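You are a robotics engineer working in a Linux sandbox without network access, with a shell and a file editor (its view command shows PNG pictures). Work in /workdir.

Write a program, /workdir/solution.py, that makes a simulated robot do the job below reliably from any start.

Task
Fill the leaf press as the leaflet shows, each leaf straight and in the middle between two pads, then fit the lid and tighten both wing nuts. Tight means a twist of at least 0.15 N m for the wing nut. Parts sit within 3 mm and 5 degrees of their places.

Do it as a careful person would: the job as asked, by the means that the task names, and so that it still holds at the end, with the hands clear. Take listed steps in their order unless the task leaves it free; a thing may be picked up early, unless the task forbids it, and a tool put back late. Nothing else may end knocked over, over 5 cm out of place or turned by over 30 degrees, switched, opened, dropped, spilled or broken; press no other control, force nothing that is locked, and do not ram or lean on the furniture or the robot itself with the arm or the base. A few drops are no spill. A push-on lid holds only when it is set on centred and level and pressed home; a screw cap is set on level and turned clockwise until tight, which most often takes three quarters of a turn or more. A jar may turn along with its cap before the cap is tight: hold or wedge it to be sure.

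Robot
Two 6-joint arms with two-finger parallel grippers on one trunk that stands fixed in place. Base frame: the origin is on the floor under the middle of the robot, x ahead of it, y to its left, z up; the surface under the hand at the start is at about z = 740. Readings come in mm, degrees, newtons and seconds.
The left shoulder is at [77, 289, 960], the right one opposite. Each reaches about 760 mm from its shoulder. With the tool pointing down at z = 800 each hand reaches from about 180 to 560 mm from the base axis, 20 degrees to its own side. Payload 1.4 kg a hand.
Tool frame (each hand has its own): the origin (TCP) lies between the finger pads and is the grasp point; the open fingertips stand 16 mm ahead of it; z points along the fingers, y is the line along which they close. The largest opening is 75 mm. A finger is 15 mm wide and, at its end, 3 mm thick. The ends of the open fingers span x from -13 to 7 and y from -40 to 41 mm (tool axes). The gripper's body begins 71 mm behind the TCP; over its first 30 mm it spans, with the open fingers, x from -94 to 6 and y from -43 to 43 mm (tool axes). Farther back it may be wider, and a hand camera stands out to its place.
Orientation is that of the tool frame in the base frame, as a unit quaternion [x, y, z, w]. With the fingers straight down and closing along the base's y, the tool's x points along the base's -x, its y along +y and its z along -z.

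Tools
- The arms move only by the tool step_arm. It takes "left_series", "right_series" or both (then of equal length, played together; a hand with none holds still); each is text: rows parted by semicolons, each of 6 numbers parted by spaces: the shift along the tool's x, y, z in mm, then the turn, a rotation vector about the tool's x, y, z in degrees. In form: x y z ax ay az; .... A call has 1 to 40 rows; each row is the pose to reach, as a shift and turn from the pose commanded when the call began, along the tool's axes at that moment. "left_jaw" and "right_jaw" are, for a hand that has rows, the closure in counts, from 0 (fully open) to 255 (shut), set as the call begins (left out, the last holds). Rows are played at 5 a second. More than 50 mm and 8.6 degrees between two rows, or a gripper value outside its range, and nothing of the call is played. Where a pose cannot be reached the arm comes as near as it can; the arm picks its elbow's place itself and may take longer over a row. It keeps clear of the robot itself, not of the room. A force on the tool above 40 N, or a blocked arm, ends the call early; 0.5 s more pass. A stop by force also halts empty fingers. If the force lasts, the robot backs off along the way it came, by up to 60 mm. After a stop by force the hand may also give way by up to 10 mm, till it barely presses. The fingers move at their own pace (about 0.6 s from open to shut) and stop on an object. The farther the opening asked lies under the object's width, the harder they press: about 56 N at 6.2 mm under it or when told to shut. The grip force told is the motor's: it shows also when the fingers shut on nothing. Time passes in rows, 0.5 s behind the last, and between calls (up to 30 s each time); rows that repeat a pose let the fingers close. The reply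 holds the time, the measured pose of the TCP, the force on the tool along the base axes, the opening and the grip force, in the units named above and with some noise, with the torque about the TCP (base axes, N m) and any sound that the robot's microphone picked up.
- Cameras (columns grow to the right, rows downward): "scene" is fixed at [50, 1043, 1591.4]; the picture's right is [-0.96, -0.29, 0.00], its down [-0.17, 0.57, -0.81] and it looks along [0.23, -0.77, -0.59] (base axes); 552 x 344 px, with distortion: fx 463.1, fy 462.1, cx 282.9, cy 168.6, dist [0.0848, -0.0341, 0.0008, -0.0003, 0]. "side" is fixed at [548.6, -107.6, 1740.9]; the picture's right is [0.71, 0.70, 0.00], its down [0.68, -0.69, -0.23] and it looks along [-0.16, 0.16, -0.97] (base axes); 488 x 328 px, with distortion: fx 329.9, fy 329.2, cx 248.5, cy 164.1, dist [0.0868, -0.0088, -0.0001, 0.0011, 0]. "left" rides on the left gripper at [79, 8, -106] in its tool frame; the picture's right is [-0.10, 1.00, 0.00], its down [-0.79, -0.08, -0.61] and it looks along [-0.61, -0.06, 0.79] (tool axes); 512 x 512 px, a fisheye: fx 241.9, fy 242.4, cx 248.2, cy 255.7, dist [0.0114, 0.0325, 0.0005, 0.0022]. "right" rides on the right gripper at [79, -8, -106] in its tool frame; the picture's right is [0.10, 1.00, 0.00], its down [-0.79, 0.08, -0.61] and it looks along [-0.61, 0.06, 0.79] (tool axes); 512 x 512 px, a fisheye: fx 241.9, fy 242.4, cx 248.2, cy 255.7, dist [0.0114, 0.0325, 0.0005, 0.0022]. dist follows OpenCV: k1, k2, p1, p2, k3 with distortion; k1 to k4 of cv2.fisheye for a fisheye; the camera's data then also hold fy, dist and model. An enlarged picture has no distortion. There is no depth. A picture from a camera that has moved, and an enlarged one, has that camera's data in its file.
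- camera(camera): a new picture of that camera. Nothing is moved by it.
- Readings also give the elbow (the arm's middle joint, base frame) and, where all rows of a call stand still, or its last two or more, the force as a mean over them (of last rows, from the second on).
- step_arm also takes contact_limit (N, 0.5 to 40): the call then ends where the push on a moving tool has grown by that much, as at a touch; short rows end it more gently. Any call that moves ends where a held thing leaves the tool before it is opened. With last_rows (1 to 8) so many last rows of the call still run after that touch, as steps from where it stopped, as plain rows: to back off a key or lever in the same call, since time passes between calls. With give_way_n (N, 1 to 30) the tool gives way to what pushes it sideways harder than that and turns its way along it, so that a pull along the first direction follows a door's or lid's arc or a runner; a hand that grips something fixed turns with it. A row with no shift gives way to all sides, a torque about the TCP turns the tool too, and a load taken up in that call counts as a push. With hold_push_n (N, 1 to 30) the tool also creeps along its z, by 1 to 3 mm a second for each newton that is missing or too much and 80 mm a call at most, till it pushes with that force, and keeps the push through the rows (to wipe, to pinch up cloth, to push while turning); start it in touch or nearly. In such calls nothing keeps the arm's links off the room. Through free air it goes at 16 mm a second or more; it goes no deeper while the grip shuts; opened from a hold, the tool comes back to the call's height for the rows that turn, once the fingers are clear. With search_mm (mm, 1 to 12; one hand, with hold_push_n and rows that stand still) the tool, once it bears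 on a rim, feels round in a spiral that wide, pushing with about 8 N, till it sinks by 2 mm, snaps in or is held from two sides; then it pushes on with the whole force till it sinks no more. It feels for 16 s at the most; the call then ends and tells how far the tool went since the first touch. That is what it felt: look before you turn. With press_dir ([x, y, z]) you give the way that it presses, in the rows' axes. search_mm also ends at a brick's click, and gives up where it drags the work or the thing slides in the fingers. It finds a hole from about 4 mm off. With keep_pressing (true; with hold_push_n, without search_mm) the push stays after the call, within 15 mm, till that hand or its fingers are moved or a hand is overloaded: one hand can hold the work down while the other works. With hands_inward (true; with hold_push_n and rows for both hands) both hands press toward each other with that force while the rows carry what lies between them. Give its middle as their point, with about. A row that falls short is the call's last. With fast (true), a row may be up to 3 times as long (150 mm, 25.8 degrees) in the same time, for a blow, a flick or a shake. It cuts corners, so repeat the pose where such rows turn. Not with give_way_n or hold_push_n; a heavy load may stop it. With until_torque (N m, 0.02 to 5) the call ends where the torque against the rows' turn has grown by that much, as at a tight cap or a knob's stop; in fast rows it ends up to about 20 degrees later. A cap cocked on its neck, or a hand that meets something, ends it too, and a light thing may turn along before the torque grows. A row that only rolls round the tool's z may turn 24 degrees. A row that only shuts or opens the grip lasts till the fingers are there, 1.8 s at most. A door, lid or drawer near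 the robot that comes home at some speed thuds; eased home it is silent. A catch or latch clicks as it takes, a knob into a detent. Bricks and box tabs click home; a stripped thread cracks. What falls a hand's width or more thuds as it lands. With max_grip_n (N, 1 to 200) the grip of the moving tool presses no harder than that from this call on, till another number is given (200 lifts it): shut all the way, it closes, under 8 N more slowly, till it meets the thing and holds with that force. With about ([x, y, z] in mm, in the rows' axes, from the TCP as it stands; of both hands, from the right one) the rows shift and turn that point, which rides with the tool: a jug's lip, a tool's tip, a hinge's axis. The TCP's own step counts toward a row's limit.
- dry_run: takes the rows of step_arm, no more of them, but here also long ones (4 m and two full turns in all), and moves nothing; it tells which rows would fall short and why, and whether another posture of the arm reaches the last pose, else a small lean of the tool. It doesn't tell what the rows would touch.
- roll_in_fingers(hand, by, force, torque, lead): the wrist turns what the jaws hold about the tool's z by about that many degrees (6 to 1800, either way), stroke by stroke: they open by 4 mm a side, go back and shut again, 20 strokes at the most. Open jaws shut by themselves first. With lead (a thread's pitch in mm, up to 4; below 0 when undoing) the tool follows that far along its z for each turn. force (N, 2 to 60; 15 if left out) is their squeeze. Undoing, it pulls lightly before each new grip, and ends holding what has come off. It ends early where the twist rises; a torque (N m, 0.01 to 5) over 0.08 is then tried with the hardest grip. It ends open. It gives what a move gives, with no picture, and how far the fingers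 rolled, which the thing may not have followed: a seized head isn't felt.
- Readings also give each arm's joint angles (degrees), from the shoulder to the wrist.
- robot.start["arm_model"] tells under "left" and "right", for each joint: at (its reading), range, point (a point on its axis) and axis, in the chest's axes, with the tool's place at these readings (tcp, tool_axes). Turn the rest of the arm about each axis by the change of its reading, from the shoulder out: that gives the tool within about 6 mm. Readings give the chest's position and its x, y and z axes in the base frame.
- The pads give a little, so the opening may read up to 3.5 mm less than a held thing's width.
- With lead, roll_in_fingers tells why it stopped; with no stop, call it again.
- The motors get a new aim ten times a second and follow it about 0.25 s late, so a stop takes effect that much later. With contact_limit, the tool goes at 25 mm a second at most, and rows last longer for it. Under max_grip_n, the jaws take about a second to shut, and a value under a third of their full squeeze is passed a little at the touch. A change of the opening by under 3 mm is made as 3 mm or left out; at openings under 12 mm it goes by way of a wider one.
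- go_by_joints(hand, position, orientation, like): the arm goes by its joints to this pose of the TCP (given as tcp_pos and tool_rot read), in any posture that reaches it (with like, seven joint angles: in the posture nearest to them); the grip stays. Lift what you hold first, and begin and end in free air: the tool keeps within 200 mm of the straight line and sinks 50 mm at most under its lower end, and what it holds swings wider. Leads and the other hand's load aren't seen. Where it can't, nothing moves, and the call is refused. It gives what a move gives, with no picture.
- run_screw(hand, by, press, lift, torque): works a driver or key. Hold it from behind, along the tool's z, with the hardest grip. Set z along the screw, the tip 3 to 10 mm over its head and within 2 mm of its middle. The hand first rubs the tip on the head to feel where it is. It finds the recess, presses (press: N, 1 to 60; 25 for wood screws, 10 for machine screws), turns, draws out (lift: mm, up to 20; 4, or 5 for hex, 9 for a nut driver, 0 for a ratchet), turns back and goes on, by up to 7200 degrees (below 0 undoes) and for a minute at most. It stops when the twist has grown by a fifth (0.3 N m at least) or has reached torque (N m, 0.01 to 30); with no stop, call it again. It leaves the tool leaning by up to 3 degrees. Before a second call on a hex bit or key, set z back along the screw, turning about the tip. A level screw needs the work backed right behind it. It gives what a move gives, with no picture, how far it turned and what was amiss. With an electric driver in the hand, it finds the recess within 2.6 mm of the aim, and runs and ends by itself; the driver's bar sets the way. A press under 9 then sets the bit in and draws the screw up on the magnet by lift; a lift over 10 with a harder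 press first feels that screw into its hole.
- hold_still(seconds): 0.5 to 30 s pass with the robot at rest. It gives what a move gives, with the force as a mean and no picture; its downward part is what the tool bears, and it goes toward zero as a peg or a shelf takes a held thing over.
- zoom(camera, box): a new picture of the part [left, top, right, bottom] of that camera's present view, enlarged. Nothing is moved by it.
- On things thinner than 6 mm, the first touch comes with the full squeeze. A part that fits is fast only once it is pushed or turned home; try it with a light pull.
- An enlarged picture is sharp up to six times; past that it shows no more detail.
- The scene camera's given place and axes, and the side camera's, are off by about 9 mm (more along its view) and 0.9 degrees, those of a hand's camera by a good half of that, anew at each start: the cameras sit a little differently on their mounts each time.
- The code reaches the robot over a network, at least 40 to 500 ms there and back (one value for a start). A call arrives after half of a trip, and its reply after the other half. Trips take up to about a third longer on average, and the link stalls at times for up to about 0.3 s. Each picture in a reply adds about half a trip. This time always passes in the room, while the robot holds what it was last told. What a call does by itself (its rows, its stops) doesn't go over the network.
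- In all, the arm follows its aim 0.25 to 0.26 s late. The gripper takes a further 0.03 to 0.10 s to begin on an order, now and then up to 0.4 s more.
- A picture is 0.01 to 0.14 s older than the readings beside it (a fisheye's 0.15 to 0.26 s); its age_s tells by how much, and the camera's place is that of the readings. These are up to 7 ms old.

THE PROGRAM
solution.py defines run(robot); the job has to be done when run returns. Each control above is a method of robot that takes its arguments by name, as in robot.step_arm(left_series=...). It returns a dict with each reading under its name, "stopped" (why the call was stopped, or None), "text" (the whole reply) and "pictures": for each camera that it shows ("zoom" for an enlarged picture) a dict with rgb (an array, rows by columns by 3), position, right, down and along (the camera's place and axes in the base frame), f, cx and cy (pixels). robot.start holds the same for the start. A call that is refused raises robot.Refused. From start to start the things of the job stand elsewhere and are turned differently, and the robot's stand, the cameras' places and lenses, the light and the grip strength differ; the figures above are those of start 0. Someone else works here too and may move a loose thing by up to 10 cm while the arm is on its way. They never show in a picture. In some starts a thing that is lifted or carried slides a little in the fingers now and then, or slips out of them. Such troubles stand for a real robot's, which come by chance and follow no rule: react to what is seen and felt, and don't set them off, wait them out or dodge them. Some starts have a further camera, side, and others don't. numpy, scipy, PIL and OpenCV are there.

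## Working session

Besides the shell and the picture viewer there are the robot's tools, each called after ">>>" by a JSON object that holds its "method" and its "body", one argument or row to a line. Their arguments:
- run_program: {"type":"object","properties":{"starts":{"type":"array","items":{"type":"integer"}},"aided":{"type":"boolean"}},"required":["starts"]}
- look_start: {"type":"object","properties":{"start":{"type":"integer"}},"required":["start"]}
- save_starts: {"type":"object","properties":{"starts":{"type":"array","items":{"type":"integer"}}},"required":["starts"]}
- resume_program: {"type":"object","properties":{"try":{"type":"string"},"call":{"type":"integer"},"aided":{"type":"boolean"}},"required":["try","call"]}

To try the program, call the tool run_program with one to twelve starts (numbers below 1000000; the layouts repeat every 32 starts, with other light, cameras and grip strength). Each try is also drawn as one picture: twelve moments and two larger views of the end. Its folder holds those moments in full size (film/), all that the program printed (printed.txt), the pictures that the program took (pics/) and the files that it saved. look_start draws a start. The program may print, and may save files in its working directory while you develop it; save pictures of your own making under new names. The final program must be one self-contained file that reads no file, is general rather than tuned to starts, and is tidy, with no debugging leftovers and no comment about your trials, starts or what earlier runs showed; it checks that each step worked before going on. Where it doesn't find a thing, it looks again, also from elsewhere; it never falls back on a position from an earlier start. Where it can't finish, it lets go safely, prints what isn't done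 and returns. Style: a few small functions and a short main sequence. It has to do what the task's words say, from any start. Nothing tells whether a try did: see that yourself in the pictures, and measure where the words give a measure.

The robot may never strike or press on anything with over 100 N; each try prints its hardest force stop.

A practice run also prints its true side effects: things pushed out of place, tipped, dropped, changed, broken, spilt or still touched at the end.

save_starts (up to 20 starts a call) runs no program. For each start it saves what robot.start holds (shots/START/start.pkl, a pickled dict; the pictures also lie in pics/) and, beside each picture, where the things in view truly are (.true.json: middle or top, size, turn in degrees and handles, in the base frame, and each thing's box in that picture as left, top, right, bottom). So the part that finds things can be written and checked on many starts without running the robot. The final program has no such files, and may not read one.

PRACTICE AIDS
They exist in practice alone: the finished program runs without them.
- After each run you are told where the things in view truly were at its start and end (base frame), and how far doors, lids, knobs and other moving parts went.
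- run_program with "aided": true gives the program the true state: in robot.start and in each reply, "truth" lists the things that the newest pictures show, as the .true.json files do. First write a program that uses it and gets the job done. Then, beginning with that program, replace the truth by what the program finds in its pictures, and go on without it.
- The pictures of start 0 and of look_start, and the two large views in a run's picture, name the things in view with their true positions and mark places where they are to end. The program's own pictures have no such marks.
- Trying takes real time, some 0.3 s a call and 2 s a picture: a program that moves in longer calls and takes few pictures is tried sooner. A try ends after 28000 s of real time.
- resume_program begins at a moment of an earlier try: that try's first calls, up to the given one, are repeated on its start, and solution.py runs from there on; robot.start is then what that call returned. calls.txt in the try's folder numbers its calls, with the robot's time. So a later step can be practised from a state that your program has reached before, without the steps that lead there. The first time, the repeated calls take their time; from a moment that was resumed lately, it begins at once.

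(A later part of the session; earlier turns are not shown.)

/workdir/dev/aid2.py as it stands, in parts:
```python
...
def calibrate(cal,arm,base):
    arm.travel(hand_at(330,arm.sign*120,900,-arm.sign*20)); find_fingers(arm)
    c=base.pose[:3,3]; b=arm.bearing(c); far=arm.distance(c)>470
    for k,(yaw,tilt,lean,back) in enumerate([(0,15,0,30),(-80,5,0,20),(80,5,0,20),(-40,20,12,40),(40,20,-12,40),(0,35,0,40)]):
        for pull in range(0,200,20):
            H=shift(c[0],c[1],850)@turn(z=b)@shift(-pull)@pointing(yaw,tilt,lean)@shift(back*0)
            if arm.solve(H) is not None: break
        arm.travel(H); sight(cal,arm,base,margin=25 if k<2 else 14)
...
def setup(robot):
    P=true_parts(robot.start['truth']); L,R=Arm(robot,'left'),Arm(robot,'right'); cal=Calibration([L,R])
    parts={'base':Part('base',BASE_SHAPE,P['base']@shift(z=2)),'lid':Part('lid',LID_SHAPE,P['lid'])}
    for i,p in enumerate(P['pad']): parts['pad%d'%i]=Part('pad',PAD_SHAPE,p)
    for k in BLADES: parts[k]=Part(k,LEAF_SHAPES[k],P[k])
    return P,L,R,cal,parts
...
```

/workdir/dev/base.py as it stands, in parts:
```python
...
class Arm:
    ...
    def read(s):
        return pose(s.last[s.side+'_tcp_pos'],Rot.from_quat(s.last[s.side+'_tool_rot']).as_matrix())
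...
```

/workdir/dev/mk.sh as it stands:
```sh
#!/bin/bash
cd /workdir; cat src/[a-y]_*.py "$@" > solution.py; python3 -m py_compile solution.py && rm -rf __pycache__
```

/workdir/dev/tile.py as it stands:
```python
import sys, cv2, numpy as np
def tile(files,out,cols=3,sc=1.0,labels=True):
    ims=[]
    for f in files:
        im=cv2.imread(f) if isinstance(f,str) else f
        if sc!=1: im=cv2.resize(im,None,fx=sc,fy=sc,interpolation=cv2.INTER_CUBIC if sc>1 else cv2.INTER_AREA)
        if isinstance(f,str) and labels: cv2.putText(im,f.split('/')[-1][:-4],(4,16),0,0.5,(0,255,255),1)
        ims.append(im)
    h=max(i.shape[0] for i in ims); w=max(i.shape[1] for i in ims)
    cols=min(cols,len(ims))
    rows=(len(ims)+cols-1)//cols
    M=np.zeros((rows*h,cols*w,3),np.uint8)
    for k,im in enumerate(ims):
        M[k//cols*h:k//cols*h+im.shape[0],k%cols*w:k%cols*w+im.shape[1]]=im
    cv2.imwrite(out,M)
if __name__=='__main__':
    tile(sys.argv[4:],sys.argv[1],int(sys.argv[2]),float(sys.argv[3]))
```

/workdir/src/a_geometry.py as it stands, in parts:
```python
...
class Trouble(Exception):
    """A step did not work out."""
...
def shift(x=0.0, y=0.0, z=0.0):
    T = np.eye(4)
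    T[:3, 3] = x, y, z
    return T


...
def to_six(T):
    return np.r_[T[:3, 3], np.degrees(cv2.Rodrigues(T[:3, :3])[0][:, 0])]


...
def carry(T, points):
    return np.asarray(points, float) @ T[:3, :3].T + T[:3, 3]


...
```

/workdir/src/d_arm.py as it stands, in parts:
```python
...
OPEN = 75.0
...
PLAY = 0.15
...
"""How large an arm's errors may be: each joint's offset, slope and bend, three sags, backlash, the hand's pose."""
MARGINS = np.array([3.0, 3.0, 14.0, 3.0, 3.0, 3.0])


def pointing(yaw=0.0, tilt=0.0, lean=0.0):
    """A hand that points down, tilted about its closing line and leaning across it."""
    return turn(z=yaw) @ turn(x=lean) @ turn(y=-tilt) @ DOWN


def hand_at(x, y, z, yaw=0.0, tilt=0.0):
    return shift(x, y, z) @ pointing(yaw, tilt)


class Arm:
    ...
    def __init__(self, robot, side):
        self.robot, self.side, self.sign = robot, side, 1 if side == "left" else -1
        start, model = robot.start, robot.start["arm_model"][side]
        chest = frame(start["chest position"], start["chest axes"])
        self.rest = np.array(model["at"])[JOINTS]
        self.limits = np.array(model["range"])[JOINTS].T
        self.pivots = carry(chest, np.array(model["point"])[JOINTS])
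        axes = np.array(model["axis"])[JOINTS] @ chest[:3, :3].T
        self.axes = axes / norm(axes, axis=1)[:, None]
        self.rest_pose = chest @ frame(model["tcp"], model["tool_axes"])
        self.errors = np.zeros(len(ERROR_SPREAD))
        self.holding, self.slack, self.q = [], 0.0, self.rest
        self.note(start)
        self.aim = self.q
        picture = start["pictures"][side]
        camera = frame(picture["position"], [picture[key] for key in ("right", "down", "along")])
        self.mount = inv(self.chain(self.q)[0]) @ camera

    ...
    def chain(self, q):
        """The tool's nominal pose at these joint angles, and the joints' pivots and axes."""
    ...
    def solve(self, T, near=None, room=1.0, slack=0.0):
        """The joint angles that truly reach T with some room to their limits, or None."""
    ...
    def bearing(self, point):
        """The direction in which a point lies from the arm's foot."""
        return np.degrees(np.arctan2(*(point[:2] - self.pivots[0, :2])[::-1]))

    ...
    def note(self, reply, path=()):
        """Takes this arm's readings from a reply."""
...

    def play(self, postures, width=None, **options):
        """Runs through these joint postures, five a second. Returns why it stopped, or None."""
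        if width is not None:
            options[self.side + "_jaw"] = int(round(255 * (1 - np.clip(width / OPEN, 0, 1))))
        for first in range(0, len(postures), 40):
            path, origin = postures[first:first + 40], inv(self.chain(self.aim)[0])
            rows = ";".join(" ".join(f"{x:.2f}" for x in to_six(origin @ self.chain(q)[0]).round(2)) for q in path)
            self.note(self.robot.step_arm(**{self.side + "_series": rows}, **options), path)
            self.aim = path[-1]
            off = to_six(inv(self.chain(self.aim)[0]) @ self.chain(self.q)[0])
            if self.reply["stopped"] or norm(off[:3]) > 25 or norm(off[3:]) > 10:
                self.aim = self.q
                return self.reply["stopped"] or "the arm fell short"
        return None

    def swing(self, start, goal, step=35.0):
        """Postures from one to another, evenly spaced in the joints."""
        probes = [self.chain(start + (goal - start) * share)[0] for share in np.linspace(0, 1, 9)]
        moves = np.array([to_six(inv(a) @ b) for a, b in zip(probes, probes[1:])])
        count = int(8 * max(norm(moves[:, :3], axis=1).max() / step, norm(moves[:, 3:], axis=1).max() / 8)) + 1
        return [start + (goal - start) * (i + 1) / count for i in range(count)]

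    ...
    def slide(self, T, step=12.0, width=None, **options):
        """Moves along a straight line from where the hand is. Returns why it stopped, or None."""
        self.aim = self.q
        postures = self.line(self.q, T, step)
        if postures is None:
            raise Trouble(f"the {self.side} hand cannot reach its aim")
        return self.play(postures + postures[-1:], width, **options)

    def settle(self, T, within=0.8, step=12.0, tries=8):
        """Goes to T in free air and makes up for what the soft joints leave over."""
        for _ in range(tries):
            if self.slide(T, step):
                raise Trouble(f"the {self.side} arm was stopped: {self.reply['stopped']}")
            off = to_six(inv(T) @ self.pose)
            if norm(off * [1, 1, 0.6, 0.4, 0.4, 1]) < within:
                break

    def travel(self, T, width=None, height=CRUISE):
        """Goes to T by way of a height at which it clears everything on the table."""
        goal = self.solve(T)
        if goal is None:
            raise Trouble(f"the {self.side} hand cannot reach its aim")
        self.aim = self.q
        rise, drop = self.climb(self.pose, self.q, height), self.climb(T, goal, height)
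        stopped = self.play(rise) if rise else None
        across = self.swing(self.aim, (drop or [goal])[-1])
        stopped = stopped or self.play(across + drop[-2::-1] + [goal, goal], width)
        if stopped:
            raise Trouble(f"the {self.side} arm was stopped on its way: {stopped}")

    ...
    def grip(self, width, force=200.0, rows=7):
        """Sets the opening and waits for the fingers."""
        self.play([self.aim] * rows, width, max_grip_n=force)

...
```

```bash
cd /workdir
python3 - <<'E'
s=open('src/d_arm.py').read()
s=s.replace('''MARGINS = np.array([3.0, 3.0, 14.0, 3.0, 3.0, 3.0])
''','''MARGINS = np.array([3.0, 3.0, 14.0, 3.0, 3.0, 3.0])
GIVE = np.array([0.14, 0.33, 0.29, 0.23, 0.2, 0.16])
"""How far each joint trails its command through friction."""
''')
s=s.replace('''        self.aim = self.q
        picture =''','''        self.aim, self.way = self.q, np.zeros(6)
        picture =''')
a=s.index('    def play('); b=s.index('    def swing(')
s=s[:a]+'''    def rows(self, postures):
        """Rows for step_arm that lead each joint by as much as it trails."""
        origin, anchor, rows = inv(self.chain(self.aim + GIVE * self.way)[0]), self.aim, []
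        for q in postures:
            moves = abs(q - anchor) > 0.06
            self.way, anchor = np.where(moves, np.sign(q - anchor), self.way), np.where(moves, q, anchor)
            rows.append(" ".join(f"{x:.2f}" for x in to_six(origin @ self.chain(q + GIVE * self.way)[0]).round(2)))
        self.aim = postures[-1]
        return ";".join(rows)

    def play(self, postures, width=None, **options):
        """Runs through these joint postures, five a second. Returns why it stopped, or None."""
        if width is not None:
            options[self.side + "_jaw"] = int(round(255 * (1 - np.clip(width / OPEN, 0, 1))))
        for first in range(0, len(postures), 40):
            path = postures[first:first + 40]
            self.note(self.robot.step_arm(**{self.side + "_series": self.rows(path)}, **options), path)
            off = to_six(inv(self.chain(self.aim)[0]) @ self.chain(self.q)[0])
            if self.reply["stopped"] or norm(off[:3]) > 25 or norm(off[3:]) > 10:
                self.aim = self.q
                return self.reply["stopped"] or "the arm fell short"
        return None

'''+s[b:]
s=s.replace('norm(moves[:, 3:], axis=1).max() / 8))','norm(moves[:, 3:], axis=1).max() / 7.3))')
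a=s.index('    def settle('); b=s.index('    def travel(')
s=s[:a]+'''    def settle(self, T, within=0.8, tries=5):
        """Comes down to T in free air, again and again from the same side, until the hand is there."""
        goal = self.solve(T, self.q, room=0.4, slack=-PLAY)
        above = None if goal is None else self.solve(shift(z=5) @ T, goal, room=0.1, slack=-PLAY)
        if above is None:
            raise Trouble(f"the {self.side} hand cannot reach its aim")
        run_up = np.r_[-0.45, (np.sign(above - goal) * np.maximum(abs(above - goal), 0.45))[1:]]
        for _ in range(tries):
            self.aim = self.q
            approach = [goal + run_up * share for share in (1, 0.7, 0.45, 0.27, 0.14, 0.05, 0, 0)]
            if self.play(self.swing(self.q, approach[0], step=12) + approach):
                raise Trouble(f"the {self.side} arm was stopped: {self.reply['stopped']}")
            if norm(to_six(inv(T) @ self.pose) * [1, 1, 0.6, 0.4, 0.4, 1]) < within:
                break

'''+s[b:]
open('src/d_arm.py','w').write(s)
E
cat > dev/exp10.py <<'E'
def run(robot):
    P,L,R,cal,parts=setup(robot); base=parts['base']
    R.travel(hand_at(300,-400,930)); calibrate(cal,L,base)
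    rng=np.random.default_rng(0)
    for k in range(6):
        T=hand_at(300+rng.normal()*30,60+rng.normal()*30,830,rng.normal()*40-40,rng.uniform(0,25)); L.travel(shift(z=30)@T); print('travel',to_six(inv(shift(z=30)@T)@L.pose))
        for i in range(3): L.settle(T,tries=1); print('   settle',to_six(inv(T)@L.pose))
        for d in (5,20): L.slide(shift(z=-d)@T,step=1 if d==5 else 3); print('   down',to_six(inv(shift(z=-d)@T)@L.pose))
    L.grip(0)
    for yaw,tilt,lean in((-45,0,0),(-45,45,0),(-45,55,0),(-45,65,0),(0,-35,0),(0,-45,0),(0,-55,0),(45,0,-50),(45,0,-65)):
        p=(330,60) if tilt>0 or lean else (250,60) if tilt==0 else (240,50)
        if tilt<0: yaw=40; p=(240,20)
        T=shift(*p,850)@pointing(yaw,tilt,lean)@shift(z=-16)
        try:
            L.travel(T); r=L.slide(shift(z=-116)@T,step=4,contact_limit=5)
            print('touch',yaw,tilt,lean,'tip',carry(L.pose,[0,0,16]),L.force,r); robot.camera(camera='side'); L.slide(T)
        except Trouble as e: print(tilt,lean,e)
    L.grip(75); L.travel(hand_at(300,400,930))
    for tilt,ztip,x in((45,744,70),(55,778,60)):
        R.travel(shift(270,10-x,ztip+60)@pointing(90,tilt)@shift(z=-16),height=900)
        b=L.bearing(np.array([270,76.]))
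        for dy in(60,30,0,-20):
            H=lambda a:hand_at(270,76+dy,808+60,b+a)
            L.travel(H(90),height=870); ps=[];q=L.q
            for a in np.linspace(90,-90,26)[1:]: q=L.solve(H(a),q,room=.3); ps.append(q)
            aim,way=L.aim,L.way; r=robot.dry_run(left_series=L.rows(ps)); L.aim,L.way=aim,way
            print('dry',tilt,dy,r['text'][:500])
            if dy==0:
                print(L.play(ps[:18])); robot.camera(camera='scene'); robot.zoom(camera='side',box=[120,60,300,240]); print(L.force,L.play(ps[18:]))
        L.travel(hand_at(300,400,930))
E
dev/mk.sh dev/aid.py dev/aid2.py dev/exp10.py
```

```text
(no output)
```

>>> {"method": "run_program", "body": {
  "starts": [22],
  "aided": true
}}

```text
start 22: the program ran to its end; ended at 282 s after 121 calls; force stops 0; side effects: none; picture: runs/014_start22/film.png
truly, at the start (base frame, mm): press base middle [475.0, 155.0, 769.0], turned 22.0 degrees; blotting pad middle [343.0, 341.0, 754.0], turned -86.0 degrees; red oak leaf middle [415.0, -95.0, 753.0], turned -94.0 degrees; blotting pad middle [428.0, 346.0, 754.0], turned -86.0 degrees; yellow beech leaf middle [500.0, -100.0, 753.0], turned -94.0 degrees; blotting pad middle [513.0, 351.0, 754.0], turned -86.0 degrees; green salal leaf middle [330.0, -89.0, 753.0], turned -94.0 degrees; blotting pad middle [598.0, 357.0, 754.0], turned -86.0 degrees; press lid middle [584.0, -105.0, 758.0], turned -94.0 degrees; wing nut middle [649.0, 105.0, 750.0], turned -97.0 degrees; wing nut middle [494.0, 14.0, 750.0], turned -66.0 degrees; leaf rest middle [457.0, -97.0, 746.0], turned -94.0 degrees; pad rest middle [471.0, 349.0, 746.0], turned -86.0 degrees
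truly, at the end (base frame, mm): press base middle [475.0, 155.0, 769.0], turned 22.0 degrees; blotting pad middle [343.0, 341.0, 754.0], turned -86.0 degrees; red oak leaf middle [415.0, -95.0, 753.0], turned -94.0 degrees; blotting pad middle [428.0, 346.0, 754.0], turned -86.0 degrees; yellow beech leaf middle [500.0, -100.0, 753.0], turned -94.0 degrees; blotting pad middle [513.0, 351.0, 754.0], turned -86.0 degrees; green salal leaf middle [330.0, -89.0, 753.0], turned -94.0 degrees; blotting pad middle [598.0, 357.0, 754.0], turned -86.0 degrees; press lid middle [584.0, -105.0, 758.0], turned -94.0 degrees; wing nut middle [649.0, 105.0, 750.0], turned -97.0 degrees; wing nut middle [494.0, 14.0, 750.0], turned -66.0 degrees; leaf rest middle [457.0, -97.0, 746.0], turned -94.0 degrees; pad rest middle [471.0, 349.0, 746.0], turned -86.0 degrees; oak tray middle [425.0, 640.0, 751.0], turned -90.0 degrees; twin vase middle [607.0, 650.0, 789.0], turned -90.0 degrees
, as far along as the tool got
65 0 the left hand cannot reach its aim
touch 40 -35 0 tip [239.68  18.58 740.84] [0.8 0.6 0.1] stopped in row 31 (left hand): the force on the tool changed by as much as was asked; the commanded pose now lies on the row's line, as far along as the tool got
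touch 40 -45 0 tip [240.58  18.88 758.01] [1.9 0.3 1.2] stopped in row 26 (left hand): the force on the tool changed by as much as was asked; the commanded pose now lies on the row's line, as far along as the tool got
touch 40 -55 0 tip [241.74  19.91 778.04] [ 0.1 -0.7  0.4] stopped in row 22 (left hand): the force on the tool changed by as much as was asked; the commanded pose now lies on the row's line, as far along as the tool got
touch 45 0 -50 tip [332.09  59.62 741.72] [-0.4 -0.6 -0.6] stopped in row 30 (left hand): the force on the tool changed by as much as was asked; the commanded pose now lies on the row's line, as far along as the tool got
0 -65 the left hand cannot reach its aim
dry 45 60 left hand would fall short: row 25 (row 25: joint 6 at its end (1 is at the shoulder); short by 1.0 mm and 137.0 degrees; another posture of the arm reaches the last pose)
dry 45 30 left hand would fall short: row 25 (row 25: joint 6 at its end (1 is at the shoulder); short by 2.0 mm and 143.0 degrees; another posture of the arm reaches the last pose)
dry 45 0 left hand would fall short: row 25 (row 25: joint 6 at its end (1 is at the shoulder); short by 1.0 mm and 148.0 degrees; another posture of the arm reaches the last pose)
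None
[ 0.6 -0.5  0.1] None
dry 45 -20 left hand would fall short: row 25 (row 25: joint 6 at its end (1 is at the shoulder); short by 1.0 mm and 151.0 degrees; another posture of the arm reaches the last pose)
dry 55 60 left hand would fall short: row 25 (row 25: joint 6 at its end (1 is at the shoulder); short by 1.0 mm and 138.0 degrees; another posture of the arm reaches the last pose)
dry 55 30 left hand would fall short: row 25 (row 25: joint 6 at its end (1 is at the shoulder); short by 1.0 mm and 143.0 degrees; another posture of the arm reaches the last pose)
dry 55 0 left hand would fall short: row 25 (row 25: joint 6 at its end (1 is at the shoulder); short by 1.0 mm and 148.0 degrees; another posture of the arm reaches the last pose)
None
[ 1.3 -1.9 -0.1] None
dry 55 -20 left hand would fall short: row 25 (row 25: joint 6 at its end (1 is at the shoulder); short by 1.0 mm and 151.0 degrees; another posture of the arm reaches the last pose)
```

```bash
cd /workdir && head -50 runs/014_start22/printed.txt | cut -c1-150; ls runs/014_start22/pics/*.png | tail -12; python3 dev/tile.py view/t.png 2 1.3 $(ls runs/014_start22/pics/*.png | tail -4)
```

```text
fingers left [-7.94  0.44  4.2  -0.25 -0.13  0.06] 0.9761904761904762
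  sight base 0.92 [-4.   -6.06  0.19 -2.56  1.59  2.76]
  sight base 0.95 [-0.88  1.44  0.11 -0.29 -0.    0.3 ]
  sight base 0.97 [ 0.69  1.39 -0.26  0.22 -0.09  0.3 ]
  sight base 0.93 [ 1.17 -0.9  -0.2  -0.42 -0.17  0.15]
  sight base 0.93 [-0.48  0.5   0.41  0.59  0.17  0.18]
  sight base 0.92 [-0.62  0.04 -0.37 -0.09 -0.04 -0.1 ]
travel [ 0.92  0.47  0.39 -0.14 -0.14  0.11]
   settle [ 0.08 -0.28  0.77  0.12  0.22  0.23]
   settle [-0.36 -0.31 -0.45 -0.05 -0.13 -0.23]
   settle [ 0.52  0.32  0.63 -0.13  0.13  0.15]
   down [-0.44 -0.74 -0.77 -0.14  0.02  0.23]
   down [ 0.8  -0.46 -0.73  0.07  0.   -0.02]
travel [ 0.11  0.5   0.76  0.26 -0.04 -0.32]
   settle [-0.33 -0.02  0.09 -0.09  0.08 -0.  ]
   settle [ 0.24  0.72  0.09 -0.19 -0.06 -0.  ]
   settle [ 0.35 -0.6   0.21  0.16 -0.03  0.05]
   down [ 0.59  0.24  1.13 -0.18  0.06  0.04]
   down [-0.63 -0.64 -1.41  0.14 -0.13 -0.09]
travel [ 0.55  0.37 -0.77 -0.16 -0.28  0.01]
   settle [-0.77  0.07  0.87  0.01  0.21  0.17]
   settle [-0.08 -0.32 -0.7   0.08 -0.11  0.04]
   settle [-0.08 -0.41  1.49  0.05  0.05  0.07]
   down [ 0.58 -0.57 -0.51 -0.02 -0.04  0.01]
   down [-0.41 -0.14 -0.5  -0.01 -0.02  0.1 ]
travel [ 0.8   0.56  0.42  0.12  0.09 -0.28]
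   settle [-0.44  0.05 -0.82 -0.1  -0.11 -0.04]
   settle [ 0.65 -0.54  0.36 -0.    0.3   0.21]
   settle [-1.02  0.47  0.44  0.07 -0.11 -0.13]
   down [ 0.24 -0.24 -0.97  0.09 -0.1   0.33]
   down [ 0.55  0.25 -0.07 -0.08  0.24 -0.13]
travel [-2.78 -1.78 -1.1   0.31 -0.34  0.16]
   settle [ 3.5   1.01  0.66 -0.2   0.27 -0.07]
   settle [-0.52 -1.47  0.02  0.14  0.19 -0.13]
   settle [ 0.57 -0.25  0.52  0.18 -0.27  0.31]
   down [ 0.16 -0.11 -0.04 -0.04 -0.1   0.1 ]
   down [-0.04 -0.3  -0.68  0.12  0.22 -0.28]
travel [-1.89 -1.01 -0.9  -0.13  0.27  0.52]
   settle [ 0.03 -0.36  2.33  0.19 -0.04  0.28]
   settle [ 0.82 -0.95 -1.22 -0.03 -0.07 -0.05]
   settle [-0.24 -0.45 -0.54  0.    0.18  0.17]
   down [ 0.05 -1.13  1.18  0.16  0.05 -0.2 ]
   down [-0.65  0.79 -1.1  -0.02  0.05  0.5 ]
touch -45 0 0 tip [249.01  59.77 735.43] [-1.1  0.   0.7] None
touch -45 45 0 tip [328.71  59.83 745.2 ] [ 0.2  0.  -1. ] stopped in row 29 (left hand): the force on the tool changed by as much as was asked; the c
touch -45 55 0 tip [330.57  58.8  746.23] [-0.1 -0.5 -0.5] stopped in row 28 (left hand): the force on the tool changed by as much as was asked; the c
65 0 the left hand cannot reach its aim
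touch 40 -35 0 tip [239.68  18.58 740.84] [0.8 0.6 0.1] stopped in row 31 (left hand): the force on the tool changed by as much as was asked; the comm
touch 40 -45 0 tip [240.58  18.88 758.01] [1.9 0.3 1.2] stopped in row 26 (left hand): the force on the tool changed by as much as was asked; the comm
touch 40 -55 0 tip [241.74  19.91 778.04] [ 0.1 -0.7  0.4] stopped in row 22 (left hand): the force on the tool changed by as much as was asked; the c
runs/014_start22/pics/019_zoom.png
runs/014_start22/pics/082_side.png
runs/014_start22/pics/087_side.png
runs/014_start22/pics/092_side.png
runs/014_start22/pics/097_side.png
runs/014_start22/pics/102_side.png
runs/014_start22/pics/106_side.png
runs/014_start22/pics/112_side.png
runs/014_start22/pics/128_scene.png
runs/014_start22/pics/129_zoom.png
runs/014_start22/pics/147_scene.png
runs/014_start22/pics/148_zoom.png
```

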